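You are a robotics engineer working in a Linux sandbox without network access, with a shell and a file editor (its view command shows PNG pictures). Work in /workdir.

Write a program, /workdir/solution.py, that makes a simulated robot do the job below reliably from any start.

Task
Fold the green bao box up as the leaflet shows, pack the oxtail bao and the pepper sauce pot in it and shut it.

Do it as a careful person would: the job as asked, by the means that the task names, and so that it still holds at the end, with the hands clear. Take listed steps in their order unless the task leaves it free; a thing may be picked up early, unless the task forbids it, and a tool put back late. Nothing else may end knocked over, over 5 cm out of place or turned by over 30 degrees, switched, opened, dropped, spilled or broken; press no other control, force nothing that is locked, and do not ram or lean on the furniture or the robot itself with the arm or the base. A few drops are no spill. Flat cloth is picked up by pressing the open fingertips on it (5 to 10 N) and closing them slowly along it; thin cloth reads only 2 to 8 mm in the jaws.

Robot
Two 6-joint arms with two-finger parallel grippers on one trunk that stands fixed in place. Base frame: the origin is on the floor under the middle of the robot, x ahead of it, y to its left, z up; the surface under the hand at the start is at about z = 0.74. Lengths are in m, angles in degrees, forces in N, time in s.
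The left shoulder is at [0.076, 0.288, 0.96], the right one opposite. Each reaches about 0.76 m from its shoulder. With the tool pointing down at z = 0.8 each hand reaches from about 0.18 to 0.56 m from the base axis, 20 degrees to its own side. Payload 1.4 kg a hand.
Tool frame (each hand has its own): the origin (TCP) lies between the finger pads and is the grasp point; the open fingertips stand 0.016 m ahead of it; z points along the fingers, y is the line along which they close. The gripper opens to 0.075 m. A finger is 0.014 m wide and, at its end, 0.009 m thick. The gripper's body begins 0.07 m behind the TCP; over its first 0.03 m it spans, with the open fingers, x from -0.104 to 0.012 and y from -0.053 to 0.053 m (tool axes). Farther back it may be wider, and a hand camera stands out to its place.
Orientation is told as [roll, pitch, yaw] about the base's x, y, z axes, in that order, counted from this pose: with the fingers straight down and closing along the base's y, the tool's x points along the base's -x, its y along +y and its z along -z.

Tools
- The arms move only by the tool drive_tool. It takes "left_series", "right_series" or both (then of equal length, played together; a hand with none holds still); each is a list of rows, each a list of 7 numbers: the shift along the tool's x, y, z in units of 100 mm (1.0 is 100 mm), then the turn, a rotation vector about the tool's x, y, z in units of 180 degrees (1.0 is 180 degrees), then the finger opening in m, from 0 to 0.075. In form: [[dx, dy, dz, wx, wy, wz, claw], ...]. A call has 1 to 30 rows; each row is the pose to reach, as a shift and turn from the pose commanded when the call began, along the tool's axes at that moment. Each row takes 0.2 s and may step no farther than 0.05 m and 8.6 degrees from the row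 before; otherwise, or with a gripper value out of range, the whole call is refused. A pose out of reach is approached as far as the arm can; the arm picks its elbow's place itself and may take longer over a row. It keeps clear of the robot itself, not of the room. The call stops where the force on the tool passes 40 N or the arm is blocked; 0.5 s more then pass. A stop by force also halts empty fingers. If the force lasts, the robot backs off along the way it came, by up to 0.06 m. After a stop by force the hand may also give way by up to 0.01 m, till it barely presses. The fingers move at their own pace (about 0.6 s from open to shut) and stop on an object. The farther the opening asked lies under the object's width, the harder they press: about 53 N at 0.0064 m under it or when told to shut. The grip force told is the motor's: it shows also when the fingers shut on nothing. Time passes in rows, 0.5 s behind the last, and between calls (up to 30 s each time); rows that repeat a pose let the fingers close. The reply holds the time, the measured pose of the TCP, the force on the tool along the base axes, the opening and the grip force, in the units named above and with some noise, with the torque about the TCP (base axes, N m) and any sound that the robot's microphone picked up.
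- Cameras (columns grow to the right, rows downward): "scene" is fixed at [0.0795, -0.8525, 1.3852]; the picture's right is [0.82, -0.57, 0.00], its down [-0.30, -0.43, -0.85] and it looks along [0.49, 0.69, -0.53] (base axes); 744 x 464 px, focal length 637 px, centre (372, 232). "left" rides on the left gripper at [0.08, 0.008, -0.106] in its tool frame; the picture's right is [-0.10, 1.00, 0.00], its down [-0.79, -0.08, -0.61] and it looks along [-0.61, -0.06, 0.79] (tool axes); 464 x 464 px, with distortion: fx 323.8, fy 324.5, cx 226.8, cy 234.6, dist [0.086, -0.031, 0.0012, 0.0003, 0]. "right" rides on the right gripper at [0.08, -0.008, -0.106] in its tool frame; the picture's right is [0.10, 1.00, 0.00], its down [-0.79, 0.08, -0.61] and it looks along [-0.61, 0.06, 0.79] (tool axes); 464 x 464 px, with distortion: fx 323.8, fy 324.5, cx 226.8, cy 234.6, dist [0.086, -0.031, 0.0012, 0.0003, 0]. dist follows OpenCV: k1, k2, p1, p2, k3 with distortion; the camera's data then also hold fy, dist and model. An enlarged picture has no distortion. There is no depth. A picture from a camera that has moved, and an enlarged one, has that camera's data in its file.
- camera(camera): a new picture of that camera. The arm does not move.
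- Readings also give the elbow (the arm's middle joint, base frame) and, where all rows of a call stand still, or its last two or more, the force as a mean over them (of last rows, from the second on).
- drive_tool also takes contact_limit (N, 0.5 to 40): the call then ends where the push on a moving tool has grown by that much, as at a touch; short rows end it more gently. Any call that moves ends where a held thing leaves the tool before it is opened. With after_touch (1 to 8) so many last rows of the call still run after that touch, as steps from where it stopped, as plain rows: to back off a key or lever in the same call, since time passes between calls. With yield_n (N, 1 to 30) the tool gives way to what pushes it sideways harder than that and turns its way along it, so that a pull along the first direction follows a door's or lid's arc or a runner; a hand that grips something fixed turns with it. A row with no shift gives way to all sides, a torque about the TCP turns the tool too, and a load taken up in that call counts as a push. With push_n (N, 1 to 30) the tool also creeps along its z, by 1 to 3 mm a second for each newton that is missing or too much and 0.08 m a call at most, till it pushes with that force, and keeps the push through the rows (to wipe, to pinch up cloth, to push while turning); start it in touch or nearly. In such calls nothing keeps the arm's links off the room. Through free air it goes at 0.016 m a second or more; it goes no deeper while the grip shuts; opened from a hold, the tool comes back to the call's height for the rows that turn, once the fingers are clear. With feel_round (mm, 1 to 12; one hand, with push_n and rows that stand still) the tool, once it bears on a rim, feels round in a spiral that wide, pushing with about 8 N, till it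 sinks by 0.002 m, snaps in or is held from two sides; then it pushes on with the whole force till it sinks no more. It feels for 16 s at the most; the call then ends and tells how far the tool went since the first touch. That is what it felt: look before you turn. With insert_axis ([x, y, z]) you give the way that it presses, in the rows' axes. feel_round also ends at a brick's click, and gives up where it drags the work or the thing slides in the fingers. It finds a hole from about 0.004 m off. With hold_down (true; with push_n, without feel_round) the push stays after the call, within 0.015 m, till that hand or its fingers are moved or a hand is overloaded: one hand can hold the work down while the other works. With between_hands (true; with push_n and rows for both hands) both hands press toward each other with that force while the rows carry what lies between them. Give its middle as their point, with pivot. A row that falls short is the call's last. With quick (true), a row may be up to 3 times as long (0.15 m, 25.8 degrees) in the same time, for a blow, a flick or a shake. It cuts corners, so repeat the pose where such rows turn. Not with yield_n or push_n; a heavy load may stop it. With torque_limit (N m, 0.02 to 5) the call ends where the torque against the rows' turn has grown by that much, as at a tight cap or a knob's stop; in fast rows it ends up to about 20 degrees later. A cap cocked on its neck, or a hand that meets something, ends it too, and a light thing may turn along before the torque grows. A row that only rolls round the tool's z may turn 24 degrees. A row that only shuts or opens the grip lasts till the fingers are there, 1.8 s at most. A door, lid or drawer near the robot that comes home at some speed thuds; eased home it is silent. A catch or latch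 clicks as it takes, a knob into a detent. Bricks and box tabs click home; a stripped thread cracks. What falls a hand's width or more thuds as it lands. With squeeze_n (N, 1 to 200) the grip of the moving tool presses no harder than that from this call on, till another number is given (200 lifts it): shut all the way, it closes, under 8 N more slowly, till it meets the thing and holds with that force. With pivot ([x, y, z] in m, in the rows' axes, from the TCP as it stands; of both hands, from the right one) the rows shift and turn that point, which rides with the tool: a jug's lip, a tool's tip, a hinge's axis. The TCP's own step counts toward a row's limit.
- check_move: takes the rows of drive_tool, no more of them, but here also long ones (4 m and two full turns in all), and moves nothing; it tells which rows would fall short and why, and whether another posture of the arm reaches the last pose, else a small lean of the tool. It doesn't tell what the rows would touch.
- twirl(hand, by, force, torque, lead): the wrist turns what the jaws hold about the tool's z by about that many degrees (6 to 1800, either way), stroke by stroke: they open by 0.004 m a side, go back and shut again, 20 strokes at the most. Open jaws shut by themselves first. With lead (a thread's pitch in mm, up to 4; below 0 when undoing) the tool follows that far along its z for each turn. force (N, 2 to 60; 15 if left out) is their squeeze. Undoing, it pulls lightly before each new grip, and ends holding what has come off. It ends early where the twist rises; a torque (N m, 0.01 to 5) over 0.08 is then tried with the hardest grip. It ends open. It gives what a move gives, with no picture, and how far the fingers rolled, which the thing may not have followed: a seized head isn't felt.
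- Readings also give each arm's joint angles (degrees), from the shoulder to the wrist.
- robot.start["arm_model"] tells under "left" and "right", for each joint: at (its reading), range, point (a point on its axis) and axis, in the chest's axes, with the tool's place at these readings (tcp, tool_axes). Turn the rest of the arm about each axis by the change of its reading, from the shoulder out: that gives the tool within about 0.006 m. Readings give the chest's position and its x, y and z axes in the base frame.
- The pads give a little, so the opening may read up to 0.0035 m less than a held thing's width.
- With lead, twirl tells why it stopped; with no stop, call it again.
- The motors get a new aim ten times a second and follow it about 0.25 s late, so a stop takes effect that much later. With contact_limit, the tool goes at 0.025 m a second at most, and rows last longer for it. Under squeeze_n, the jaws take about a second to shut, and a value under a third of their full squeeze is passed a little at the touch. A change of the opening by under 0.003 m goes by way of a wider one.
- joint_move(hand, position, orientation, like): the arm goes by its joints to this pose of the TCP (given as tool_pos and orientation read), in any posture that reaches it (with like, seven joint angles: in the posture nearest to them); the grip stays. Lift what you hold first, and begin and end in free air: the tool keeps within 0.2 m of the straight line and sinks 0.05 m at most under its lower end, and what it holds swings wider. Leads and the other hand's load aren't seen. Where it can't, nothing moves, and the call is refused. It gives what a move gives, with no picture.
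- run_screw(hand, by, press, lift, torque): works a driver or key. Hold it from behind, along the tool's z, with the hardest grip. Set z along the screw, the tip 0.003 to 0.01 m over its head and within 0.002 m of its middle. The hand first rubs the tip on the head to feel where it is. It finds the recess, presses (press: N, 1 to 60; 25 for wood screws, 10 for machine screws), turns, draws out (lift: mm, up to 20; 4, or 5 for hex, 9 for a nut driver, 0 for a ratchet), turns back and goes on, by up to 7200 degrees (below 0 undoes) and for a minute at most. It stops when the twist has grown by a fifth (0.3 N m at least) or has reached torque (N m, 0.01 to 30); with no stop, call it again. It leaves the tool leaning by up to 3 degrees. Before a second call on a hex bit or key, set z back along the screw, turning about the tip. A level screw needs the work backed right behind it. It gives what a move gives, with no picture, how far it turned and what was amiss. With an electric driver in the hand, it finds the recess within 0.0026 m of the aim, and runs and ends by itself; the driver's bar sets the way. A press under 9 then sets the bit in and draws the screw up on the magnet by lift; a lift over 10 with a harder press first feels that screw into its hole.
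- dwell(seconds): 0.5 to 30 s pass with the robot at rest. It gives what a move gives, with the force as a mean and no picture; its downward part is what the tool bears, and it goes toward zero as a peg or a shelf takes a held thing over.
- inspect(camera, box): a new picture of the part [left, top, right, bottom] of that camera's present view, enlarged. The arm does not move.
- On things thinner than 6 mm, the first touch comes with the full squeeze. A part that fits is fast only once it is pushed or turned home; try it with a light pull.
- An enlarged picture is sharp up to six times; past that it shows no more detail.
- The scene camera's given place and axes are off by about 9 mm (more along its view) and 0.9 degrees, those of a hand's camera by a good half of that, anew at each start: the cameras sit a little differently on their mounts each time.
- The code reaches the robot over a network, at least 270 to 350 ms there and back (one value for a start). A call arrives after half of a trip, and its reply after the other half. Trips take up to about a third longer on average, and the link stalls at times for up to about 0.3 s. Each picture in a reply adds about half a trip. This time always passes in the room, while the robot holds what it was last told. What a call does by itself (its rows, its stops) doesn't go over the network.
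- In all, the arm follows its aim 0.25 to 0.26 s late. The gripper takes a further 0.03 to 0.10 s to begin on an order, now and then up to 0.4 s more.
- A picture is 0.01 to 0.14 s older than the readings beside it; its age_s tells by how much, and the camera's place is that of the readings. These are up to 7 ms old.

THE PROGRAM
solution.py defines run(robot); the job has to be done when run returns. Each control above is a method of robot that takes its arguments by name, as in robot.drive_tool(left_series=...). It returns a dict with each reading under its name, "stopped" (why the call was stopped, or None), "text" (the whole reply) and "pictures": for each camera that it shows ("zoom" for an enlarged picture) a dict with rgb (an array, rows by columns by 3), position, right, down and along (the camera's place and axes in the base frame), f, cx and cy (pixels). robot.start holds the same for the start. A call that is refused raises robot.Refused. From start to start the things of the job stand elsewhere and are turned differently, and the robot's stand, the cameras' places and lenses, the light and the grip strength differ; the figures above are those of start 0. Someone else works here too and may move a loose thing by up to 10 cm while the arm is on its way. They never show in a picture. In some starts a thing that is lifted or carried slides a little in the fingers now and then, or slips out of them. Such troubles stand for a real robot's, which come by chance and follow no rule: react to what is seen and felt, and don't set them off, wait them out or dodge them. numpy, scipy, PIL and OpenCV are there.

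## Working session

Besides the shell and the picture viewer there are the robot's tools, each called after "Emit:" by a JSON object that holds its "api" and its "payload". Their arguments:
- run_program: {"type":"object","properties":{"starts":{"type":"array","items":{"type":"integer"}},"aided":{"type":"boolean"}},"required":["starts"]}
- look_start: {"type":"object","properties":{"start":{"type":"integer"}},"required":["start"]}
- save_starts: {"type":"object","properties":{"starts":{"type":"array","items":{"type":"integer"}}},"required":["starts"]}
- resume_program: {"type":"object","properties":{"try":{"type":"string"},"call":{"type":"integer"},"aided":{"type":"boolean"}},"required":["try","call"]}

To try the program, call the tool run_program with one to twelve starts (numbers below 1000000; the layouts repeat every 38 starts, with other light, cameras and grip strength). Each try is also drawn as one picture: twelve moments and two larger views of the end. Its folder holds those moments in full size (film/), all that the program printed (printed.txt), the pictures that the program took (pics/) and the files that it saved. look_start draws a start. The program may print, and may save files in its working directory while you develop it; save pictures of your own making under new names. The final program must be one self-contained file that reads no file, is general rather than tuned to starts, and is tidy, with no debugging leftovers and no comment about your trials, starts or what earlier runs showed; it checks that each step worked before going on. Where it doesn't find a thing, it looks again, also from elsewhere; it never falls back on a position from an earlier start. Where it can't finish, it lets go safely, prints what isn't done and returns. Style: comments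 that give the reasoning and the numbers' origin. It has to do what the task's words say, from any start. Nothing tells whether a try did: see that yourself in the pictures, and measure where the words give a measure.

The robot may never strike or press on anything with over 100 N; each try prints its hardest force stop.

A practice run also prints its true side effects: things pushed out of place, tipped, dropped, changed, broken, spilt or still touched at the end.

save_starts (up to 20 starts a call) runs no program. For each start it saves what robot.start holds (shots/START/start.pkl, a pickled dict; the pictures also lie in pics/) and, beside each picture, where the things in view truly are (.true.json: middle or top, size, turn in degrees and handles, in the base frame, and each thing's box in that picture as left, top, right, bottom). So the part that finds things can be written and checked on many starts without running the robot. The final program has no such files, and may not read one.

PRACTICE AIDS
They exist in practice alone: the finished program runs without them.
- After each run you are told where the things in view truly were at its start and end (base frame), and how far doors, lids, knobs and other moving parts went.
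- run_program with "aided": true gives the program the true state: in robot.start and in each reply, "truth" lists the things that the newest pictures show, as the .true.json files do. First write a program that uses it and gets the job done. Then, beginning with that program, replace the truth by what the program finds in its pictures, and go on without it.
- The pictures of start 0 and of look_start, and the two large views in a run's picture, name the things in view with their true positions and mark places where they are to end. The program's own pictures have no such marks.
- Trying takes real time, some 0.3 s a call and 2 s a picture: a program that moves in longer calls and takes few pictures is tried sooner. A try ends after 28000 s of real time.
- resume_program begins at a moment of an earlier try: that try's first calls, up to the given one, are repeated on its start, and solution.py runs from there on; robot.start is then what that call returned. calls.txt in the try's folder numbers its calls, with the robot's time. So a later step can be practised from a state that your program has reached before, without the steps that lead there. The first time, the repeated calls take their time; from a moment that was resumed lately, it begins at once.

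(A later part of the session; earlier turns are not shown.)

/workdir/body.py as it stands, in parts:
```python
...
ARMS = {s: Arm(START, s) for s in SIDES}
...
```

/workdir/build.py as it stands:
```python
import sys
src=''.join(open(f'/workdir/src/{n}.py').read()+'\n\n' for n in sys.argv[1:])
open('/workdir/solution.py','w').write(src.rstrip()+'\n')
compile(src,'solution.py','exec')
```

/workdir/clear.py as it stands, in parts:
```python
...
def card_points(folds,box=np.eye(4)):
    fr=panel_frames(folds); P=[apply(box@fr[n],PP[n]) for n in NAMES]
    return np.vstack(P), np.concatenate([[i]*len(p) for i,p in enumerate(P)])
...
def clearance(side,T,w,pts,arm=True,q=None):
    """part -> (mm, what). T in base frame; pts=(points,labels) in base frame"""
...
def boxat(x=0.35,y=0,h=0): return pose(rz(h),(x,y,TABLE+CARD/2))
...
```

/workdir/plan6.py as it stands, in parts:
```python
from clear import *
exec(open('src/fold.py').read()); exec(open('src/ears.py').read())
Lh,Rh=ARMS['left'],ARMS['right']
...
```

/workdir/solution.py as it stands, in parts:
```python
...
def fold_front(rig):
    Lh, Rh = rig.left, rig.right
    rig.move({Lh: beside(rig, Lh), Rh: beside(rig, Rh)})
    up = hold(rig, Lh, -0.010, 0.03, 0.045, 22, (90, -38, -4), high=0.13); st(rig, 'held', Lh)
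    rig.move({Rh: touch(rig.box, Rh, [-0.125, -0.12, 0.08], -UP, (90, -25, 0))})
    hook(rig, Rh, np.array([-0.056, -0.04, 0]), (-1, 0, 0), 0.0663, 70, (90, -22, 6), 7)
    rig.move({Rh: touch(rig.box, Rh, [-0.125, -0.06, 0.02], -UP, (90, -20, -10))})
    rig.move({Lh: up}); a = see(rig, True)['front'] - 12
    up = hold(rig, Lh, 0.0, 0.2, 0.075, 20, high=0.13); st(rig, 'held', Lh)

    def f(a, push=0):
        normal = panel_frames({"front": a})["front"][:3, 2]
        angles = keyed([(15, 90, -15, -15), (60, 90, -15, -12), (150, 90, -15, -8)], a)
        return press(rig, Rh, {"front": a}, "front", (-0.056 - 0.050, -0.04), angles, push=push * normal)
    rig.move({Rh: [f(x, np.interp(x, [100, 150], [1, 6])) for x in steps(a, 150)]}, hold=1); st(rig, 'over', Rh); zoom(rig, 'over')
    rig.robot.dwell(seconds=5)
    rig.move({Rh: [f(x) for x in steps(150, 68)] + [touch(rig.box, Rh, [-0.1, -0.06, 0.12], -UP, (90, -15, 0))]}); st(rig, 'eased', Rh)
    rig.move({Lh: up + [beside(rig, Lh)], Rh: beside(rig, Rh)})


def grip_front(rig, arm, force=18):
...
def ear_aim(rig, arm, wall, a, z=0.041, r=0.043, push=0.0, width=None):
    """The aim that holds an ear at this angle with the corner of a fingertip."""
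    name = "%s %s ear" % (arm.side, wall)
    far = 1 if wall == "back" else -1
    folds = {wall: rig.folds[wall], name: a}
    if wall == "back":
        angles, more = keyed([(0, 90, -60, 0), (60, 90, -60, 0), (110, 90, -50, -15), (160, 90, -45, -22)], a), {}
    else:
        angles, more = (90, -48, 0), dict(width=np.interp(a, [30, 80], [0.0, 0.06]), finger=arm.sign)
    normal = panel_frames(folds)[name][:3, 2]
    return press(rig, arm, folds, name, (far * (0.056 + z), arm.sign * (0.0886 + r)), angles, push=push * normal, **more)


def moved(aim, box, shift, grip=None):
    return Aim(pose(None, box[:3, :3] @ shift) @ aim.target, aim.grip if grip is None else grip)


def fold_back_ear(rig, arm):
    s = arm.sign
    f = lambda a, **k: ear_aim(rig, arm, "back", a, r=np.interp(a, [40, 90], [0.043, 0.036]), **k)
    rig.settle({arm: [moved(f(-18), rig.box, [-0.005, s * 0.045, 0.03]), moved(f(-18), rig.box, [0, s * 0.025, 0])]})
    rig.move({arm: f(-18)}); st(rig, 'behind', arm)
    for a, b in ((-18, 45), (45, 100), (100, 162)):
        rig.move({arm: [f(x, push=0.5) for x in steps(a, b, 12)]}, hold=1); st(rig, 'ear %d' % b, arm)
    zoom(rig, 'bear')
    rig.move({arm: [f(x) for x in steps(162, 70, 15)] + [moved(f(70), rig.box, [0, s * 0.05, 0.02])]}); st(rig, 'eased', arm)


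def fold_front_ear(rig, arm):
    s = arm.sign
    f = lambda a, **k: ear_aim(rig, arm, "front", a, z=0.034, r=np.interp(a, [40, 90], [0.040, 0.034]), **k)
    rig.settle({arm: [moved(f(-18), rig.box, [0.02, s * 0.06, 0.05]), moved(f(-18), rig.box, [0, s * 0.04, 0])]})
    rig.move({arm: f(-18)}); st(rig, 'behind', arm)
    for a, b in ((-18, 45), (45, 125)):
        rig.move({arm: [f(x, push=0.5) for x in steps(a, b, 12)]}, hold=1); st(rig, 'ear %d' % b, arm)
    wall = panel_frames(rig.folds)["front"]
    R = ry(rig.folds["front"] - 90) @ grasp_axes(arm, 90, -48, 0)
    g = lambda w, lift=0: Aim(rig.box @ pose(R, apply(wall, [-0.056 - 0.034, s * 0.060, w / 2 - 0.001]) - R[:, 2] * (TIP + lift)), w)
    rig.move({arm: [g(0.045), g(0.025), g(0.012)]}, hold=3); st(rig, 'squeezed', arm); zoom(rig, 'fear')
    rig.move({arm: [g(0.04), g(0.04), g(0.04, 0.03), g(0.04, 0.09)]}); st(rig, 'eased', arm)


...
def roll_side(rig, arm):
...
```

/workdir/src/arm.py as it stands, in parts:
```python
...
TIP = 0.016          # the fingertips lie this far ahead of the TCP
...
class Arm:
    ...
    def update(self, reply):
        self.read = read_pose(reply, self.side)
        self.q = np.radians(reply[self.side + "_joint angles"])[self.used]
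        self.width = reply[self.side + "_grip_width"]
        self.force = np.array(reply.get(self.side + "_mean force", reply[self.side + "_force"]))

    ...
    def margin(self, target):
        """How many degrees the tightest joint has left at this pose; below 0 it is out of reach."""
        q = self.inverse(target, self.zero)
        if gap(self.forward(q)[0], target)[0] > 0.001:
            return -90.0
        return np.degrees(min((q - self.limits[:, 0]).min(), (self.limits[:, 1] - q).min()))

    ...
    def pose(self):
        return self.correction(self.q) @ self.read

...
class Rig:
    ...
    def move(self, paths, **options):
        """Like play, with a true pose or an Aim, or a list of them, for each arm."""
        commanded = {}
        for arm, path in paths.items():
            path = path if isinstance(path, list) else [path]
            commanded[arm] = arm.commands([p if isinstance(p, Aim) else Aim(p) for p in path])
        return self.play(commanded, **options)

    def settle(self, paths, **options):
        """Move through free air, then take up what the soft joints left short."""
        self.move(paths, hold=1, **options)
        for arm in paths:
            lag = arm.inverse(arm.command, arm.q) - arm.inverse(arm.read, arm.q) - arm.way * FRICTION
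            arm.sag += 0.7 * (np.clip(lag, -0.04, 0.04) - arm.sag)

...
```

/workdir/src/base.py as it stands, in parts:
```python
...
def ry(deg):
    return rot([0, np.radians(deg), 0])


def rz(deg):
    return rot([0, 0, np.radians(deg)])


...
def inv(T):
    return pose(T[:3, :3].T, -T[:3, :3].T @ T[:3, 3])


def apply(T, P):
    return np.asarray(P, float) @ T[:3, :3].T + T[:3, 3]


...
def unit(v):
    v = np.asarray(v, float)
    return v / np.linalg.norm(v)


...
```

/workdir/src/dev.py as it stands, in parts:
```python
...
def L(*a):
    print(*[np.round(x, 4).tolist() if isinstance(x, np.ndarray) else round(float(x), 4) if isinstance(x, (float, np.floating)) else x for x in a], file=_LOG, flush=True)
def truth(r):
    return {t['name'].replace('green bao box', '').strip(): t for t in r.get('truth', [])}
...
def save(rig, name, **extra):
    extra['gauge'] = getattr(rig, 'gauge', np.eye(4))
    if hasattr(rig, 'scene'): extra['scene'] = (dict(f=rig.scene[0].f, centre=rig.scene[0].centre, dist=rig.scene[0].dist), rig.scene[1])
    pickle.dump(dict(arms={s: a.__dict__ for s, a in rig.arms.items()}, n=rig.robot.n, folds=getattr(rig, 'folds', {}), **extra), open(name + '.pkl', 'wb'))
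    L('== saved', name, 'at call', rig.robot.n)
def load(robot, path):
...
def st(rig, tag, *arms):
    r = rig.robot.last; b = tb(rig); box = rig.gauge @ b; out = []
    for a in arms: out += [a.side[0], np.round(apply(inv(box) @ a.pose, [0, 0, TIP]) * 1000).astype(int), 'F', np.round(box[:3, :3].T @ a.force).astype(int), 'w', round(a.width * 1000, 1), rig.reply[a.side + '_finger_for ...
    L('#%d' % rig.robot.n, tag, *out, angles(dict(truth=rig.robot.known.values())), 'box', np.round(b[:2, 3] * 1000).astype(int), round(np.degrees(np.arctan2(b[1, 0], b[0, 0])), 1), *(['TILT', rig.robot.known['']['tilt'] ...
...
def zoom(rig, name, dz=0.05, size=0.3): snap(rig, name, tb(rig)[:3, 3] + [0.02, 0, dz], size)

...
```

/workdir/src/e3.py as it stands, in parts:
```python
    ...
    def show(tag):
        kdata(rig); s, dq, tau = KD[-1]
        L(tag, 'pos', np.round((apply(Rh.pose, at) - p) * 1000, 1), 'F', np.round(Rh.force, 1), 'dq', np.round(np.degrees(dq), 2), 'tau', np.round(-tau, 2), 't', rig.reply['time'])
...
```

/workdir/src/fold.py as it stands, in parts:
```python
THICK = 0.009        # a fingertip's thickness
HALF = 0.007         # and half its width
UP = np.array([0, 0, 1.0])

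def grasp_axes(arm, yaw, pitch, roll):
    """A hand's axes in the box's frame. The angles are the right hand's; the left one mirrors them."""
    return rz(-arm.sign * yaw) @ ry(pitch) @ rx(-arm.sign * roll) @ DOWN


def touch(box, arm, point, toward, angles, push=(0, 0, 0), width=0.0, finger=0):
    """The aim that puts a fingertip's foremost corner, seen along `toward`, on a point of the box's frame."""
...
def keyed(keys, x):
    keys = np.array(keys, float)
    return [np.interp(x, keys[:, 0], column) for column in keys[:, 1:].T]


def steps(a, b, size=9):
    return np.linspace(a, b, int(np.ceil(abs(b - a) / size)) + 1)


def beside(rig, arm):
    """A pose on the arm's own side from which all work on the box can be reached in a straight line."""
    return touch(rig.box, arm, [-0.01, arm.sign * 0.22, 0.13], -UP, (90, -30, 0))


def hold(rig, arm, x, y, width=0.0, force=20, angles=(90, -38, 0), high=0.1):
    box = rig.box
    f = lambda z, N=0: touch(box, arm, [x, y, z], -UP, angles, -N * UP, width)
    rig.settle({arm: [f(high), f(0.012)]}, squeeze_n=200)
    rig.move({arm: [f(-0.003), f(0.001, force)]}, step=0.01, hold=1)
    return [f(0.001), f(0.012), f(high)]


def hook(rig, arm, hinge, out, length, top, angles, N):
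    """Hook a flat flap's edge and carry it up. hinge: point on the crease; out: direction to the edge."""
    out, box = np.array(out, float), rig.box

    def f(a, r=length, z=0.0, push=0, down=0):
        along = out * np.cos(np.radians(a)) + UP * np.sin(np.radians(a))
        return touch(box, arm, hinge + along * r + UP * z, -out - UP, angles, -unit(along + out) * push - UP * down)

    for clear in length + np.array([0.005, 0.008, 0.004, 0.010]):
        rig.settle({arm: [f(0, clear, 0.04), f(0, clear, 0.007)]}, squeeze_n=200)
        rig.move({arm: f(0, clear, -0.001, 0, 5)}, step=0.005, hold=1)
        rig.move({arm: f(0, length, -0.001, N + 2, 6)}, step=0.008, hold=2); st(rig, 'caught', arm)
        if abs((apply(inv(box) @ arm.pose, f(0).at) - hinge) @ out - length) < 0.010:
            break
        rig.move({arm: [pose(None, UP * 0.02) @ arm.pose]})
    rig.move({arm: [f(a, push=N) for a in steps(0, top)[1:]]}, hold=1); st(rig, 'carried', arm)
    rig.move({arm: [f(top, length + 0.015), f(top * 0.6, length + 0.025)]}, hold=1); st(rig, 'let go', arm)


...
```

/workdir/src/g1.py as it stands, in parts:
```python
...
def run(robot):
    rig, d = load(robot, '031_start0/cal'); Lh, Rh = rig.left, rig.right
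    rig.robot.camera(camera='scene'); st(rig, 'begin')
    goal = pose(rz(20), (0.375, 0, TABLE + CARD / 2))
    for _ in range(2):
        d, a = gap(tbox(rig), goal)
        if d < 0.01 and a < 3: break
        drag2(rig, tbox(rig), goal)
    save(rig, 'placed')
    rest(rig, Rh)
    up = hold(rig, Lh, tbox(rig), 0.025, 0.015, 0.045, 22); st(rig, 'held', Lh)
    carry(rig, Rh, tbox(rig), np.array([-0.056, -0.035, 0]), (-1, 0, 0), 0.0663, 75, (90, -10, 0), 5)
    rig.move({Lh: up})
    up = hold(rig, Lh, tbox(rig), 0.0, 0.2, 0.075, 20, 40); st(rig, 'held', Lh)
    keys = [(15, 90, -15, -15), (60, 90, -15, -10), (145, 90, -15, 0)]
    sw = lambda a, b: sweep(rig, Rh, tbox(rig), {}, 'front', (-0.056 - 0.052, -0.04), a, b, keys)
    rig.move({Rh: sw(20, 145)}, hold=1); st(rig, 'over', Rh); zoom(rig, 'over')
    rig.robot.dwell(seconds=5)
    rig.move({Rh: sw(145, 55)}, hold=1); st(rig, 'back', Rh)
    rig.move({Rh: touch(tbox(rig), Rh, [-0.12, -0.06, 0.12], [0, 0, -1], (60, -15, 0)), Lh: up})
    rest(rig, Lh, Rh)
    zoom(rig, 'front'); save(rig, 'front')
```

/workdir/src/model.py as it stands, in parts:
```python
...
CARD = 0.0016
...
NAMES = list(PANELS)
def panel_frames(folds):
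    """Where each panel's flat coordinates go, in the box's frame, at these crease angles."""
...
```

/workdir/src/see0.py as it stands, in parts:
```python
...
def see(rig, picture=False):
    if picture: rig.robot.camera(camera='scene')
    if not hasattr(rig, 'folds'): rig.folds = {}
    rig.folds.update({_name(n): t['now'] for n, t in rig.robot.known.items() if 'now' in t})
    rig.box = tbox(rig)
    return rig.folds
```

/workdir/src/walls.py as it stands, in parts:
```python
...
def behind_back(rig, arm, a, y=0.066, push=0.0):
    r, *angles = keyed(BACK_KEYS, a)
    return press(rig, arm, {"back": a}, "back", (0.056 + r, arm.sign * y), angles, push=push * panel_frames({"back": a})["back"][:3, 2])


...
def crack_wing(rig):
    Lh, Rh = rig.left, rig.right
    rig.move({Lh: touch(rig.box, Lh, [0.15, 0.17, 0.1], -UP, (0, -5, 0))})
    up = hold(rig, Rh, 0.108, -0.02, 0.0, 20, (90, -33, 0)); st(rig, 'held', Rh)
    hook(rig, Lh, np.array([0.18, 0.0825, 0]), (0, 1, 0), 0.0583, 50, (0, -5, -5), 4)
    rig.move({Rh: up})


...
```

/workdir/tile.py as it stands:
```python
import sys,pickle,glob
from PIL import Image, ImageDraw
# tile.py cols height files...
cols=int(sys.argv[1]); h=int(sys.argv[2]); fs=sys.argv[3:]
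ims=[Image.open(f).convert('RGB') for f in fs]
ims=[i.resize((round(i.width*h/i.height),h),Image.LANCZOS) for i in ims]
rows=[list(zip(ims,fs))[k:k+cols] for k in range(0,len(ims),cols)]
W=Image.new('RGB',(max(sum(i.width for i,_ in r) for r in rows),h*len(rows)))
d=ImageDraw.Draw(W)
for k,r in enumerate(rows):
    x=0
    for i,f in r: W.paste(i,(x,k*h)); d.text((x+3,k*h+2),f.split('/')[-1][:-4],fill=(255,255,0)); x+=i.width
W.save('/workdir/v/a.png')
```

View /workdir/v/a.png

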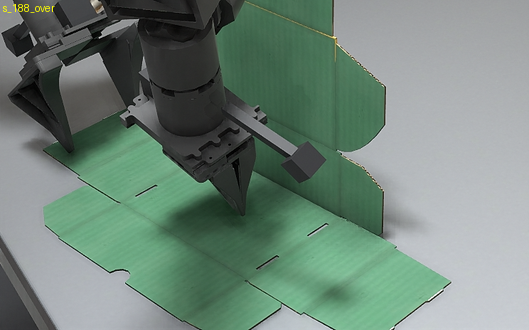

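```bash
cd /workdir; cat > src/g3.py <<'E'
def hook2(rig, arm, hinge, out, length, top, angles, N, down, land, pull):
    out, box = np.array(out, float), rig.box
    def f(a, r=length, z=0.0, push=0, down=0):
        along = out * np.cos(np.radians(a)) + UP * np.sin(np.radians(a))
        return touch(box, arm, hinge + along * r + UP * z, -out - UP, angles, -unit(along + out) * push - UP * down)
    A = f(0); o = []
    def rec(): o.append('%.1f,%.1f F%d,%d' % (*(apply(inv(box) @ arm.pose, A.at) * 1000)[[0, 2]], *np.round(box[:3, :3].T @ arm.force)[[0, 2]]))
    clear = length + land
    try:
        rig.settle({arm: [f(0, clear, 0.03), f(0, clear, 0.007)]}, squeeze_n=200); rec()
        rig.move({arm: [f(0, clear, -0.001), f(0, clear, -0.001, 0, down)]}, step=0.005, hold=1); rec()
        if pull: rig.move({arm: f(0, length, -0.001, -pull, down)}, step=0.008, hold=2); rec()
        rig.move({arm: f(0, length, -0.001, N + 2, down)}, step=0.008, hold=1); rec()
        rig.move({arm: [f(a, push=N) for a in steps(0, top)[1:]]}, hold=1); rec()
    finally: L(N, down, land, pull, ' | '.join(o), 'angle', rig.robot.known['front wall']['now'])
    rig.move({arm: [f(top, length + 0.015), f(top, length + 0.025, 0.01)]}, hold=1)

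@guarded
def run(robot):
    rig, d = load(robot, '041_start0/walls'); Lh, Rh = rig.left, rig.right
    see(rig, True)
    H = lambda: hold(rig, Lh, -0.010, 0.03, 0.045, 20, (90, -38, -4), high=0.13)
    H(); st(rig, 'held', Lh)
    rig.move({Rh: touch(rig.box, Rh, [-0.125, -0.12, 0.08], -UP, (90, -25, 0))})
    for k in range(3):
        for N, down, land, pull in ((6, 4, -0.005, 2.5), (6, 6, -0.005, 3.5), (6, 4, 0.002, 0), (6, 3, 0.003, 0)):
            see(rig, 'front wall' not in truth(rig.robot.last))
            try: hook2(rig, Rh, np.array([-0.056, -0.04, 0]), (-1, 0, 0), 0.0663, 9, (90, -22, 6), N, down, land, pull)
            except Failure: rig.move({Rh: pose(None, UP * 0.03) @ Rh.pose}); H()
        st(rig, 'round')
E
python3 build.py base model vision0 arm calib dev see0 fold move walls ears g3
```

```text
(no output)
```

Emit:
{"api": "resume_program", "payload": {"try": "041_start0", "call": 171, "aided": true}}

```text
start 0: the program ran to its end; ended at 502 s after 70 calls; force stops 0; side effects: bao box is still touched; picture: runs/047_start0/film.png
truly, at the start (base frame, m): green bao box middle [0.37, -0.074, 0.741], turned -84.0 degrees; oxtail bao middle [0.436, 0.278, 0.761], turned 51.0 degrees; green bao box inside top [0.374, -0.074, 0.742], turned -84.0 degrees; pepper sauce pot middle [0.504, -0.331, 0.756], turned -177.0 degrees; green bao box left wall top middle [0.354, 0.085, 0.741], turned to 0.0 degrees (shut 90.0, open 0.0); green bao box left outer wall middle [0.358, 0.049, 0.741], turned to -0.0 degrees (shut 90.0, open 0.0); green bao box left inner wall middle [0.351, 0.12, 0.741], turned to 0.0 degrees (shut 90.0, open 0.0); green bao box left front ear middle [0.272, 0.029, 0.741], turned to -0.0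 degrees (shut 90.0, open 0.0); green bao box left back ear middle [0.446, 0.047, 0.741], turned to 0.0 degrees (shut 90.0, open 0.0); green bao box right wall top middle [0.387, -0.234, 0.741], turned to 0.0 degrees (shut 90.0, open 0.0); green bao box right inner wall middle [0.39, -0.269, 0.741], turned to 0.0 degrees (shut 90.0, open 0.0); green bao box right outer wall middle [0.383, -0.198, 0.741], turned to -0.0 degrees (shut 90.0, open 0.0); green bao box right front ear middle [0.294, -0.196, 0.741], turned to -0.0 degrees (shut 90.0, open 0.0); green bao box front wall middle [0.282, -0.083, 0.741], turned to 0.0 degrees (shut 90.0, open 0.0); green bao box right back ear middle [0.469, -0.178, 0.741], turned to 0.0 degrees (shut 90.0, open 0.0); green bao box back wall middle [0.46, -0.065, 0.741], turned to -0.0 degrees (shut 90.0, open 0.0)
truly, at the end (base frame, m): green bao box middle [0.378, -0.008, 0.741], turned -75.0 degrees; green bao box inside top [0.382, -0.007, 0.742], turned -75.0 degrees; pepper sauce pot middle [0.362, -0.425, 0.756], turned -177.0 degrees; green bao box back wall middle [0.437, 0.008, 0.774], turned to 82.6 degrees (shut 90.0, open 0.0); green bao box front wall middle [0.292, -0.032, 0.741], turned to 0.0 degrees (shut 90.0, open 0.0); green bao box left outer wall middle [0.346, 0.112, 0.741], turned to 0.2 degrees (shut 90.0, open 0.0); green bao box left back ear middle [0.407, 0.117, 0.773], turned to -0.9 degrees (shut 90.0, open 0.0); green bao box right front ear middle [0.323, -0.14, 0.741], turned to 0.9 degrees (shut 90.0, open 0.0); green bao box left front ear middle [0.264, 0.078, 0.741], turned to 0.0 degrees (shut 90.0, open 0.0); green bao box left wall top middle [0.336, 0.147, 0.741], turned to -0.2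 degrees (shut 90.0, open 0.0); green bao box lid middle [0.447, 0.011, 0.862], turned to 0.4 degrees (shut 90.0, open 0.0); green bao box left lid wing middle [0.419, 0.115, 0.863], turned to 0.8 degrees (shut 90.0, open 0.0); green bao box right back ear middle [0.467, -0.101, 0.773], turned to -0.9 degrees (shut 90.0, open 0.0); green bao box right outer wall middle [0.411, -0.128, 0.741], turned to 0.1 degrees (shut 90.0, open 0.0); green bao box left inner wall middle [0.327, 0.181, 0.741], turned to 0.1 degrees (shut 90.0, open 0.0); green bao box right lid wing middle [0.476, -0.093, 0.863], turned to 0.2 degrees (shut 90.0, open 0.0)
truly, parts that move: green bao box left wall top turns from 90 (shut) to 0 (open) degrees: 0 at the start, -0.2 to 0 on the way, -0.2 at the end; green bao box left outer wall turns from 90 (shut) to 0 (open) degrees: -0 at the start, -0 to 0.2 on the way, 0.2 at the end; green bao box left inner wall turns from 90 (shut) to 0 (open) degrees: 0 at the start, 0 to 0.2 on the way, 0.1 at the end; green bao box left front ear turns from 90 (shut) to 0 (open) degrees: -0 at the start, -0 to -0 on the way, 0 at the end; green bao box left back ear turns from 90 (shut) to 0 (open) degrees: 0 at the start, -1.1 to 0 on the way, -0.9 at the end; green bao box right wall top turns from 90 (shut) to 0 (open) degrees: 0 at the start, -0.5 to 0 on the way, -0.4 at the end; green bao box right inner wall turns from 90 (shut) to 0 (open) degrees: 0 at the start, 0 to 0.5 on the way, 0.4 at the end; green bao box right outer wall turns from 90 (shut) to 0 (open) degrees: -0 at the start, -0 to 0.1 on the way, 0.1 at the end
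```

```bash
cd /workdir; R=$(ls -d runs/*|tail -1); echo $R; cut -c1-220 $R/log.txt $R/printed.txt
```

```text
runs/047_start0
resume left off by [0.0007, 0.2236]
resume right off by [0.0006, 0.2236]
#174 held l [-2, 28, 4] F [-1, 1, 18] w 44.2 0.0 bw=83 lbe=-1 rbe=-1 rfe=1 box [377, -9] 14.6
6 4 -0.005 2.5 -117.4,6.7 F0,1 | -117.5,-0.2 F0,6 | -120.3,0.3 F4,5 | -114.0,1.0 F-8,4 | -87.8,21.1 F2,-2 angle 0.0
6 6 -0.005 3.5 -117.7,7.3 F-1,1 | -118.6,-0.7 F-1,8 | -121.1,-0.4 F4,7 | -114.0,0.8 F-7,4 | -88.1,20.5 F-2,-2 angle 0.0
6 4 0.002 0 -126.5,5.2 F-3,2 | -123.3,-0.9 F0,4 | -117.6,-0.0 F-6,1 | -117.5,12.1 F-4,-1 angle 10.7
6 3 0.003 0 -124.4,8.6 F-1,1 | -124.3,-0.8 F0,4 | -117.2,-0.4 F-8,2 | -118.1,10.9 F-4,-2 angle 9.6
#197 round bw=83 lbe=-1 rbe=-1 rfe=1 box [377, -9] 14.6
6 4 -0.005 2.5 -116.6,7.1 F1,0 | -118.1,-0.2 F-1,6 | -120.7,-0.1 F5,4 | -81.8,6.7 F-4,1 | -85.0,17.7 F-3,0 angle 0.0
6 6 -0.005 3.5 -117.4,7.2 F0,-1 | -117.8,-1.0 F-2,8 | -120.7,-0.2 F4,6 | -113.8,0.8 F-6,5 | -86.5,21.3 F0,0 angle 0.0
6 4 0.002 0 -125.0,6.7 F0,1 | -125.5,-0.9 F-1,5 | -117.8,-0.5 F-8,4 | -118.3,9.8 F-4,0 angle 8.6
6 3 0.003 0 -125.9,6.8 F-1,0 | -127.0,-1.0 F0,6 | -117.6,-0.3 F-7,1 | -118.1,11.4 F-6,0 angle 10.1
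#219 round bw=83 lbe=-1 rbe=-1 rfe=1 box [378, -8] 15.0
6 4 -0.005 2.5 -116.9,6.4 F-1,0 | -116.5,0.3 F-1,6 | -119.6,0.8 F3,4 | -82.2,5.9 F-5,1 | -85.2,18.2 F2,-3 angle 0.0
6 6 -0.005 3.5 -117.2,6.9 F0,1 | -116.9,-0.7 F-2,8 | -120.3,-0.0 F4,5 | -114.2,1.1 F-4,4 | -85.9,22.4 F-2,0 angle 0.0
6 4 0.002 0 -123.0,7.3 F0,1 | -125.7,-1.0 F-1,6 | -118.2,-0.4 F-4,1 | -118.2,11.5 F-2,-2 angle 10.0
6 3 0.003 0 -125.2,7.5 F0,0 | -125.5,-0.6 F1,6 | -116.8,0.3 F-5,0 | -117.6,12.2 F-6,-1 angle 10.5
#241 round bw=83 box [378, -8] 15.1
```

```bash
cd /workdir
python3 - <<'E'
s=open('src/fold.py').read()
a=s.index("    for clear in length"); b=s.index("    rig.move({arm: [f(top, length + 0.015)")
s=s[:a]+"""    for clear in length + np.array([0.003, 0.006, 0.002, 0.009]):
        rig.settle({arm: [f(0, clear, 0.04), f(0, clear, 0.007)]}, squeeze_n=200)
        rig.move({arm: [f(0, clear, -0.001), f(0, clear, -0.001, 0, 4)]}, step=0.005, hold=1)
        rig.move({arm: f(0, length, -0.001, N + 2, 4)}, step=0.008, hold=1)
        rig.move({arm: [f(a, push=N) for a in (6, 12)]}, hold=1); st(rig, 'caught', arm)
        if abs((apply(inv(box) @ arm.pose, f(0).at) - hinge) @ out - length) < 0.014:
            break
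        rig.move({arm: [pose(None, UP * 0.02) @ arm.pose]})
    rig.move({arm: [f(a, push=N) for a in steps(12, top)[1:]]}, hold=1); st(rig, 'carried', arm)
"""+s[b:]
open('src/fold.py','w').write(s)
s=open('src/ears.py').read()
s=s.replace("(90, -22, 6), 7)","(90, -22, 6), 6)").replace("0.045, 22, (90, -38, -4)","0.045, 20, (90, -38, -4)").replace("(0, -5, -5)","(0, -5, -6)")
open('src/ears.py','w').write(s)
E
python3 build.py base model vision0 arm calib dev see0 fold move walls ears g2
```

```text
(no output)
```

Emit:
{"api": "resume_program", "payload": {"try": "041_start0", "call": 171, "aided": true}}

```text
start 0: the program ran to its end; ended at 457 s after 42 calls; force stops 0; side effects: none; picture: runs/048_start0/film.png
truly, at the start (base frame, m): green bao box middle [0.37, -0.074, 0.741], turned -84.0 degrees; oxtail bao middle [0.436, 0.278, 0.761], turned 51.0 degrees; green bao box inside top [0.374, -0.074, 0.742], turned -84.0 degrees; pepper sauce pot middle [0.504, -0.331, 0.756], turned -177.0 degrees; green bao box left wall top middle [0.354, 0.085, 0.741], turned to 0.0 degrees (shut 90.0, open 0.0); green bao box left outer wall middle [0.358, 0.049, 0.741], turned to -0.0 degrees (shut 90.0, open 0.0); green bao box left inner wall middle [0.351, 0.12, 0.741], turned to 0.0 degrees (shut 90.0, open 0.0); green bao box left front ear middle [0.272, 0.029, 0.741], turned to -0.0 degrees (shut 90.0, open 0.0); green bao box left back ear middle [0.446, 0.047, 0.741], turned to 0.0 degrees (shut 90.0, open 0.0); green bao box right wall top middle [0.387, -0.234, 0.741], turned to 0.0 degrees (shut 90.0, open 0.0); green bao box right inner wall middle [0.39, -0.269, 0.741], turned to 0.0 degrees (shut 90.0, open 0.0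); green bao box right outer wall middle [0.383, -0.198, 0.741], turned to -0.0 degrees (shut 90.0, open 0.0); green bao box right front ear middle [0.294, -0.196, 0.741], turned to -0.0 degrees (shut 90.0, open 0.0); green bao box front wall middle [0.282, -0.083, 0.741], turned to 0.0 degrees (shut 90.0, open 0.0); green bao box right back ear middle [0.469, -0.178, 0.741], turned to 0.0 degrees (shut 90.0, open 0.0); green bao box back wall middle [0.46, -0.065, 0.741], turned to -0.0 degrees (shut 90.0, open 0.0)
truly, at the end (base frame, m): green bao box middle [0.383, -0.009, 0.741], turned -75.0 degrees; oxtail bao middle [0.418, 0.5, 0.761], turned 50.0 degrees; green bao box inside top [0.387, -0.008, 0.742], turned -75.0 degrees; pepper sauce pot middle [0.362, -0.425, 0.756], turned -177.0 degrees; green bao box right inner wall middle [0.435, -0.197, 0.741], turned to 0.4 degrees (shut 90.0, open 0.0); green bao box right lid wing middle [0.487, -0.082, 0.863], turned to 52.8 degrees (shut 90.0, open 0.0); green bao box left inner wall middle [0.331, 0.18, 0.741], turned to 0.4 degrees (shut 90.0, open 0.0); green bao box right wall top middle [0.426, -0.163, 0.741], turned to -0.4 degrees (shut 90.0, open 0.0); green bao box left lid wing middle [0.451, 0.122, 0.856], turned to 0.9 degrees (shut 90.0, open 0.0); green bao box left wall top middle [0.34, 0.146, 0.741], turned to -0.5 degrees (shut 90.0, open 0.0); green bao box left front ear middle [0.296, 0.085, 0.773], turned to -1.0 degrees (shut 90.0, open 0.0); green bao box right back ear middle [0.451, -0.087, 0.78], turned to 79.1 degrees (shut 90.0, open 0.0); green bao box right front ear middle [0.374, -0.104, 0.775], turned to 88.9 degrees (shut 90.0, open 0.0); green bao box right outer wall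 middle [0.416, -0.129, 0.741], turned to 0.0 degrees (shut 90.0, open 0.0); green bao box left outer wall middle [0.35, 0.111, 0.741], turned to 0.1 degrees (shut 90.0, open 0.0); green bao box left back ear middle [0.418, 0.118, 0.771], turned to -1.0 degrees (shut 90.0, open 0.0)
truly, parts that move: green bao box left wall top turns from 90 (shut) to 0 (open) degrees: 0 at the start, -0.5 to 0 on the way, -0.5 at the end; green bao box left outer wall turns from 90 (shut) to 0 (open) degrees: -0 at the start, -0 to 0.1 on the way, 0.1 at the end; green bao box left inner wall turns from 90 (shut) to 0 (open) degrees: 0 at the start, 0 to 0.5 on the way, 0.4 at the end; green bao box left front ear turns from 90 (shut) to 0 (open) degrees: -0 at the start, -8.4 to -0 on the way, -1 at the end; green bao box left back ear turns from 90 (shut) to 0 (open) degrees: 0 at the start, -1.1 to 0 on the way, -1 at the end; green bao box right wall top turns from 90 (shut) to 0 (open) degrees: 0 at the start, -0.5 to 0 on the way, -0.4 at the end; green bao box right inner wall turns from 90 (shut) to 0 (open) degrees: 0 at the start, 0 to 0.5 on the way, 0.4 at the end; green bao box right outer wall turns from 90 (shut) to 0 (open) degrees: -0 at the start, -0 to 0.1 on the way, 0 at the end
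```

```bash
cd /workdir; cat > show.sh <<'E'
#!/bin/bash
# show.sh cols height : log of the last run, and its snapshots tiled into v/a.png
cd /workdir; R=$(ls -d runs/*|tail -1); echo $R; cut -c1-230 $R/log.txt $R/printed.txt
rm -f v/a.png; if ls $R/s_* >/dev/null 2>&1; then python3 tile.py ${1:-3} ${2:-330} $R/s_*; fi
E
chmod +x show.sh; ./show.sh
```

```text
runs/048_start0
resume left off by [0.0007, 0.2236]
resume right off by [0.0006, 0.2236]
#175 held l [-3, 29, 4] F [-1, 1, 19] w 44.4 0.2 bw=83 lbe=-1 rbe=-1 rfe=1 box [378, -10] 14.2
#180 caught r [-127, -31, 17] F [-3, 0, -1] w 0.0 40.5 bw=83 fw=12 lbe=-1 rbe=-1 rfe=1 box [378, -10] 14.6
#181 carried r [-76, -32, 68] F [-3, 0, 4] w 0.0 41.4 bw=83 fw=79 lbe=-1 rbe=-1 rfe=1 box [378, -10] 14.6
#182 let go r [-134, -29, 65] F [1, 0, -1] w 0.0 40.8 bw=83 fw=38 lbe=-1 rbe=-1 rfe=1 box [378, -10] 14.6
#187 held l [-2, 197, 3] F [0, 0, 18] w 74.9 0.1 bw=83 fw=38 lbe=-1 rbe=-1 rfe=1 box [378, -10] 14.8
#188 over r [-29, -43, 25] F [-5, -1, 6] w 0.0 40.9 bw=83 fw=144 lbe=-1 lfe=-5 rbe=-1 rfe=-5 box [378, -10] 14.8
#191 eased r [-100, -53, 122] F [-3, -1, -1] w 0.0 41.0 bw=83 fw=85 lbe=-1 lfe=-1 rbe=-1 rfe=-1 box [378, -10] 14.8
#192 begin bw=83 fw=85 lbe=-1 lfe=-1 rbe=-1 rfe=-1 box [378, -10] 14.6
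== saved walls at call 192
#196 gripped l [-63, 54, 40] F [0, 1, 18] w 1.4 53.5 bw=82 fw=85 lbe=-1 lfe=-1 rbe=-1 rfe=-1 box [381, -10] 14.9
#199 behind r [82, -136, 38] F [1, -3, -1] w 0.0 41.1 bw=82 fw=85 lbe=-1 lfe=-1 rbe=-1 rfe=-1 rlw=2 box [382, -9] 15.7 TILT 1
#200 ear 45 r [45, -133, 37] F [4, -5, -1] w 0.0 40.8 bw=88 fw=86 lbe=-1 lfe=-1 rbe=24 rfe=-1 rlw=16 box [382, -9] 15.6 TILT 2
#201 ear 100 r [29, -90, 40] F [2, -2, -1] w 0.0 41.1 bw=81 fw=85 lbe=-1 lfe=-1 rbe=94 rfe=-1 rlw=93 box [382, -9] 15.8
#202 ear 162 r [45, -61, 36] F [-1, -1, 2] w 0.0 41.0 bw=68 fw=85 lbe=-1 lfe=-1 rbe=147 rfe=-1 rlw=99 box [382, -9] 15.6
#204 eased r [35, -158, 60] F [1, 0, 1] w 0.0 40.7 bw=69 fw=85 lbe=-1 lfe=-1 rbe=79 rfe=-1 rlw=53 box [382, -9] 15.4
#206 behind r [-81, -122, 37] F [0, -1, 0] w 0.0 40.8 bw=69 fw=85 lbe=-1 lfe=-1 rbe=79 rfe=-1 rlw=53 box [382, -9] 15.4
#207 ear 45 r [-46, -122, 32] F [1, -2, 0] w 18.2 0.1 bw=69 fw=85 lbe=-1 lfe=-1 rbe=79 rfe=51 rlw=53 box [382, -9] 15.4
#208 ear 125 r [-57, -74, 33] F [1, -1, 0] w 59.7 0.4 bw=69 fw=85 lbe=-1 lfe=-1 rbe=79 rfe=121 rlw=53 box [382, -9] 15.4
#209 squeezed r [-54, -62, 34] F [2, -1, -1] w 12.0 0.3 bw=69 fw=85 lbe=-1 lfe=-1 rbe=79 rfe=161 rlw=53 box [383, -8] 16.2
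#211 eased r [-49, -128, 96] F [-1, 0, -2] w 40.2 0.0 bw=69 fw=85 lbe=-1 lfe=-1 rbe=79 rfe=89 rlw=53 box [383, -8] 16.2
== saved rears at call 212
#213 end bw=69 fw=85 lbe=-1 lfe=-1 rbe=79 rfe=89 rlw=53 box [383, -9] 15.3
```

View /workdir/v/a.png

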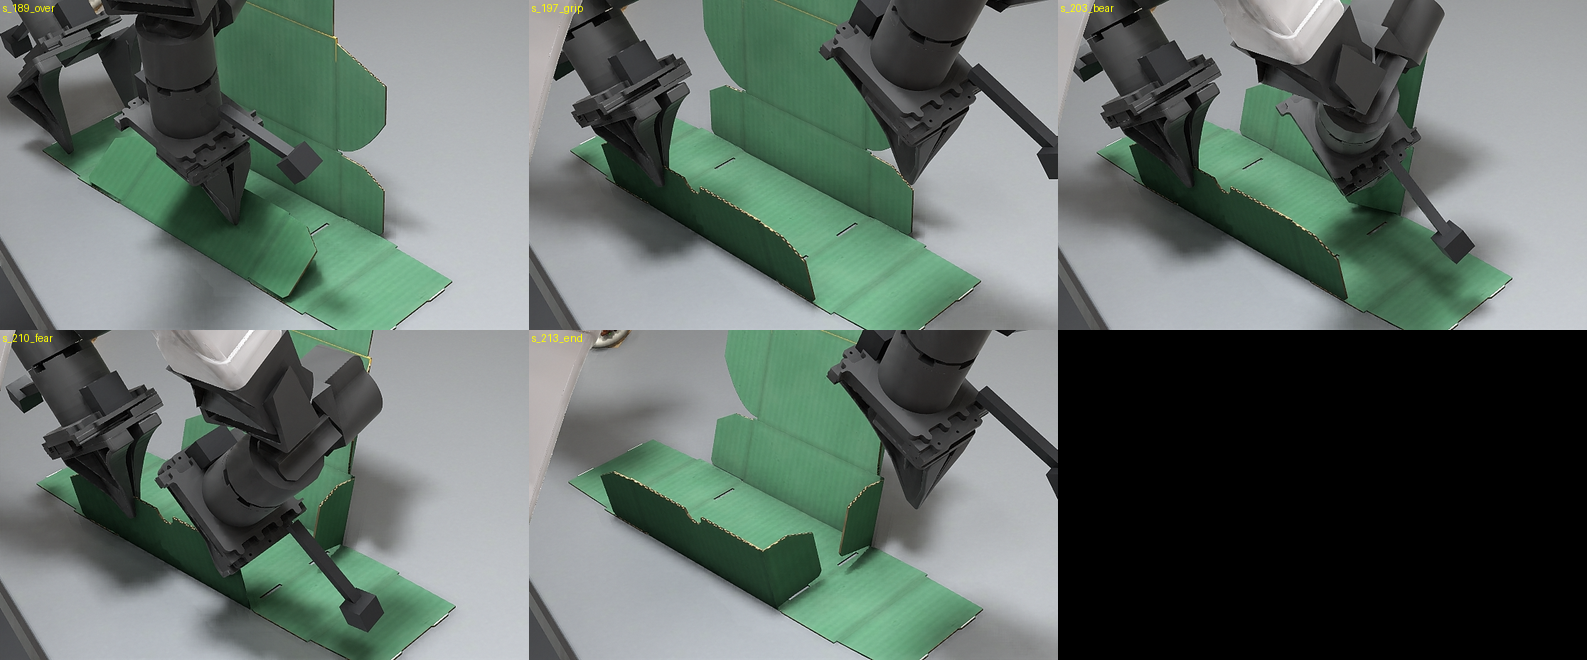

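```bash
cd /workdir
cat > plan6.py <<'E'
from clear import *
import itertools
exec(open('src/fold.py').read())
Lh,Rh=ARMS['left'],ARMS['right']
print(np.degrees(Rh.limits).round().tolist())
def aim(box,R,point,toward):
    at=np.array([0,0,TIP])+np.array([HALF,THICK,0])*np.clip(R.T@toward/0.15,-1,1)
    return box@pose(R,point-R@at)
box=boxat(0.376,0,0)
for a in (-18,0,30,60,90,120,155):
    res=[]
    F={'back':88 if a<100 else 83,'front':85,'right back ear':a}; fr=panel_frames(F)['right back ear']; P,lab=card_points(F,box)
    ear=NAMES.index('right back ear'); others=(P[lab!=ear],lab[lab!=ear]); ears=(P[lab==ear],lab[lab==ear])
    for lean,pitch,roll,z in itertools.product((0,10,20,30),(-60,-50,-40,-25),(10,0,-10,-20,-30),(0.022,0.040)):
        R=ry(-lean)@grasp_axes(Rh,90,pitch,roll); pt=apply(fr,[0.056+z,-0.0886-np.interp(a,[40,90],[0.043,0.038]),-CARD/2])
        T=aim(box,R,pt,fr[:3,2])
        c=clearance('right',T,0,others); w=min(v[0] for k,v in c.items() if not k.startswith('tip'))
        if w<8: continue
        e=min(v[0] for k,v in clearance('right',T,0,ears,arm=False).items() if not k.startswith('tip'))
        m=min(Rh.margin(aim(boxat(0.376,0,h),R,pt,fr[:3,2])) for h in (-7,7))
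        res.append((round(min(w,m*2,20+3*e)),lean,pitch,roll,z,round(w),round(e),round(m)))
    res.sort(reverse=True); print(a,res[:5]); print('    low',[r for r in res if r[4]<0.03][:3])
E
time python3 plan6.py
```

```text
[[-148.0, 173.0], [-88.0, 118.0], [2.0, 175.0], [-88.0, 88.0], [2.0, 178.0], [-118.0, 118.0]]
-18 [(11, 30, -40, -20, 0.022, 11, 0, 11), (9, 20, -40, -30, 0.022, 9, 0, 12), (-12, 30, -40, -30, 0.04, 10, 8, -6)]
    low [(11, 30, -40, -20, 0.022, 11, 0, 11), (9, 20, -40, -30, 0.022, 9, 0, 12)]
0 [(15, 20, -25, -30, 0.022, 15, -2, 23), (14, 30, -25, -20, 0.022, 15, -2, 22), (14, 30, -40, -20, 0.04, 14, 5, 13), (13, 30, -25, -30, 0.04, 13, 7, 10), (13, 30, -40, -20, 0.022, 13, -2, 8)]
    low [(15, 20, -25, -30, 0.022, 15, -2, 23), (14, 30, -25, -20, 0.022, 15, -2, 22), (13, 30, -40, -20, 0.022, 13, -2, 8)]
30 [(21, 30, -50, -10, 0.04, 21, 3, 17), (20, 30, -40, -10, 0.04, 20, 2, 19), (20, 20, -40, -20, 0.04, 20, 2, 18), (20, 10, -40, -30, 0.04, 20, 2, 18), (19, 30, -25, -10, 0.04, 19, 2, 24)]
    low [(13, 30, -50, 0, 0.022, 13, -2, 25), (10, 20, -40, -10, 0.022, 14, -3, 25), (10, 10, -40, -20, 0.022, 14, -3, 24)]
60 [(22, 20, -50, -10, 0.04, 22, 2, 21), (22, 10, -40, -20, 0.04, 22, 1, 24), (22, 0, -25, -30, 0.04, 22, 1, 33), (22, 0, -40, -30, 0.04, 22, 1, 24), (21, 20, -40, -10, 0.04, 21, 1, 24)]
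    low [(13, 30, -50, 0, 0.022, 13, -2, 23), (12, 30, -50, 10, 0.022, 12, -2, 25), (12, 20, -50, 0, 0.022, 12, -2, 30)]
90 [(22, 10, -25, -20, 0.04, 22, 1, 35), (22, 10, -40, -20, 0.04, 22, 3, 26), (21, 20, -40, -10, 0.04, 21, 3, 26), (21, 0, -25, -30, 0.04, 21, 1, 36), (20, 20, -25, -10, 0.04, 20, 1, 34)]
    low [(15, 20, -40, 0, 0.022, 15, -1, 32), (14, 10, -40, -10, 0.022, 14, -2, 32), (14, 10, -40, -20, 0.022, 14, -2, 25)]
120 [(23, 10, -25, -10, 0.04, 23, 2, 45), (22, 10, -40, -10, 0.04, 22, 4, 34), (21, 20, -25, 0, 0.04, 21, 2, 44), (20, 0, -25, -20, 0.04, 20, 2, 45), (19, 30, -25, 10, 0.04, 19, 2, 45)]
    low [(17, 0, -40, -10, 0.022, 17, 1, 41), (15, 30, -40, 10, 0.022, 15, 4, 36), (15, 10, -40, 0, 0.022, 15, 1, 42)]
155 [(17, 0, -25, -30, 0.04, 17, 5, 45), (16, 10, -25, -20, 0.04, 16, 5, 43), (15, 20, -25, -10, 0.04, 15, 5, 42), (15, 10, -40, -20, 0.04, 15, 6, 33), (14, 20, -25, -10, 0.022, 14, 5, 42)]
    low [(14, 20, -25, -10, 0.022, 14, 5, 42), (13, 30, -25, 0, 0.022, 13, 6, 42), (13, 30, -40, 0, 0.022, 13, 7, 34)]
real	0m18.970s
user	0m18.813s
sys	0m0.225s
```

```bash
cd /workdir; python3 - <<'E'
s=open('src/fold.py').read()
s=s.replace("def grasp_axes(arm, yaw, pitch, roll):","def grasp_axes(arm, yaw, pitch, roll, lean=0.0):").replace("return rz(-arm.sign * yaw) @ ry(pitch)","return ry(-lean) @ rz(-arm.sign * yaw) @ ry(pitch)")
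open('src/fold.py','w').write(s)
s=open('src/ears.py').read()
s=s.replace("keyed([(0, 90, -60, 0), (60, 90, -60, 0), (110, 90, -50, -15), (160, 90, -45, -22)], a)","keyed([(0, 90, -38, -22, 24), (45, 90, -40, -20, 18), (110, 90, -38, -18, 12), (160, 90, -32, -18, 12)], a)")
s=s.replace("""f = lambda a, **k: ear_aim(rig, arm, "back", a, r=np.interp(a, [40, 90], [0.043, 0.036]), **k)""","""f = lambda a, **k: ear_aim(rig, arm, "back", a, z=np.interp(a, [60, 130], [0.034, 0.026]), r=np.interp(a, [40, 90], [0.043, 0.038]), **k)""")
s=s.replace("""[-0.005, s * 0.045, 0.03]), moved(f(-18), rig.box, [0, s * 0.025, 0])]})
    rig.move({arm: f(-18)}); st(rig, 'behind', arm)
    for a, b in ((-18, 45), (45, 100), (100, 162)):""","""[-0.04, s * 0.04, 0.03]), moved(f(-18), rig.box, [0, s * 0.025, 0])]})
    rig.move({arm: f(-18)}); st(rig, 'behind', arm); zoom(rig, 'behind')
    for a, b in ((-18, 45), (45, 100), (100, 162)):""")
open('src/ears.py','w').write(s)
E
cat > plan6.py <<'E'
from clear import *
exec(open('src/fold.py').read()); exec(open('src/ears.py').read())
Lh,Rh=ARMS['left'],ARMS['right']
class R: box=boxat(0.375,0,0); folds={'back':82,'front':86}
for arm in (Rh,Lh):
 for h in (15,7,0):
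  R.box=boxat(0.381,-0.009,h); s=arm.sign
  f=lambda a: ear_aim(R,arm,'back',a,z=0.034,r=np.interp(a,[40,90],[0.043,0.036]))
  print(arm.side,h,[round(arm.margin(x.target)) for x in [moved(f(-18),R.box,[-.04,s*.04,.03]),moved(f(-18),R.box,[0,s*.025,0])]+[f(a) for a in (-18,0,45,90,130,162)]])
E
python3 plan6.py
```

```text
right 15 [34, 40, 42, 39, 38, 41, 42, 47]
right 7 [25, 34, 35, 32, 30, 35, 37, 43]
right 0 [17, 27, 29, 26, 24, 30, 34, 41]
left 15 [7, 17, 21, 18, 17, 25, 33, 40]
left 7 [12, 22, 25, 22, 21, 28, 34, 42]
left 0 [18, 28, 30, 27, 26, 32, 36, 43]
```

```bash
cd /workdir; cat >> src/ears.py <<'E'


def nudge_back(rig, arm):
    rig.settle({arm: behind_back(rig, arm, 62, 0.175)})
    rig.move({arm: [behind_back(rig, arm, a, push=p) for a, p in ((62, 0), (75, 0.5), (85, 1), (94, 2))]}, hold=1); st(rig, 'nudged', arm)
    rig.move({arm: [behind_back(rig, arm, 68), behind_back(rig, arm, 68, 0.19), beside(rig, arm)]}); st(rig, 'off', arm)
E
cat > src/g2.py <<'E'
@guarded
def run(robot):
    rig, d = load(robot, '041_start0/walls'); Lh, Rh = rig.left, rig.right
    rig.folds.update(front=0, back=83)
    see(rig, True); fold_front(rig); rig.folds['front'] = 85; see(rig); st(rig, 'begin'); save(rig, 'walls')
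    if rig.folds['front'] < 70: return
    for holder, arm in ((Lh, Rh), (Rh, Lh)):
        up = grip_front(rig, holder); see(rig)
        fold_back_ear(rig, arm); see(rig)
        fold_front_ear(rig, arm); see(rig); rig.move({arm: beside(rig, arm)})
        if arm is Lh: break
        rig.move({holder: up + [beside(rig, holder)]}); see(rig)
    nudge_back(rig, Lh); see(rig); save(rig, 'ears', up=[a.__dict__ for a in up])
    roll_side(rig, Lh); st(rig, 'end')
E
sed -i "s/; zoom(rig, 'over')//; s/; zoom(rig, 'fear')//" src/ears.py
python3 build.py base model vision0 arm calib dev see0 fold move walls ears g2
```

```text
(no output)
```

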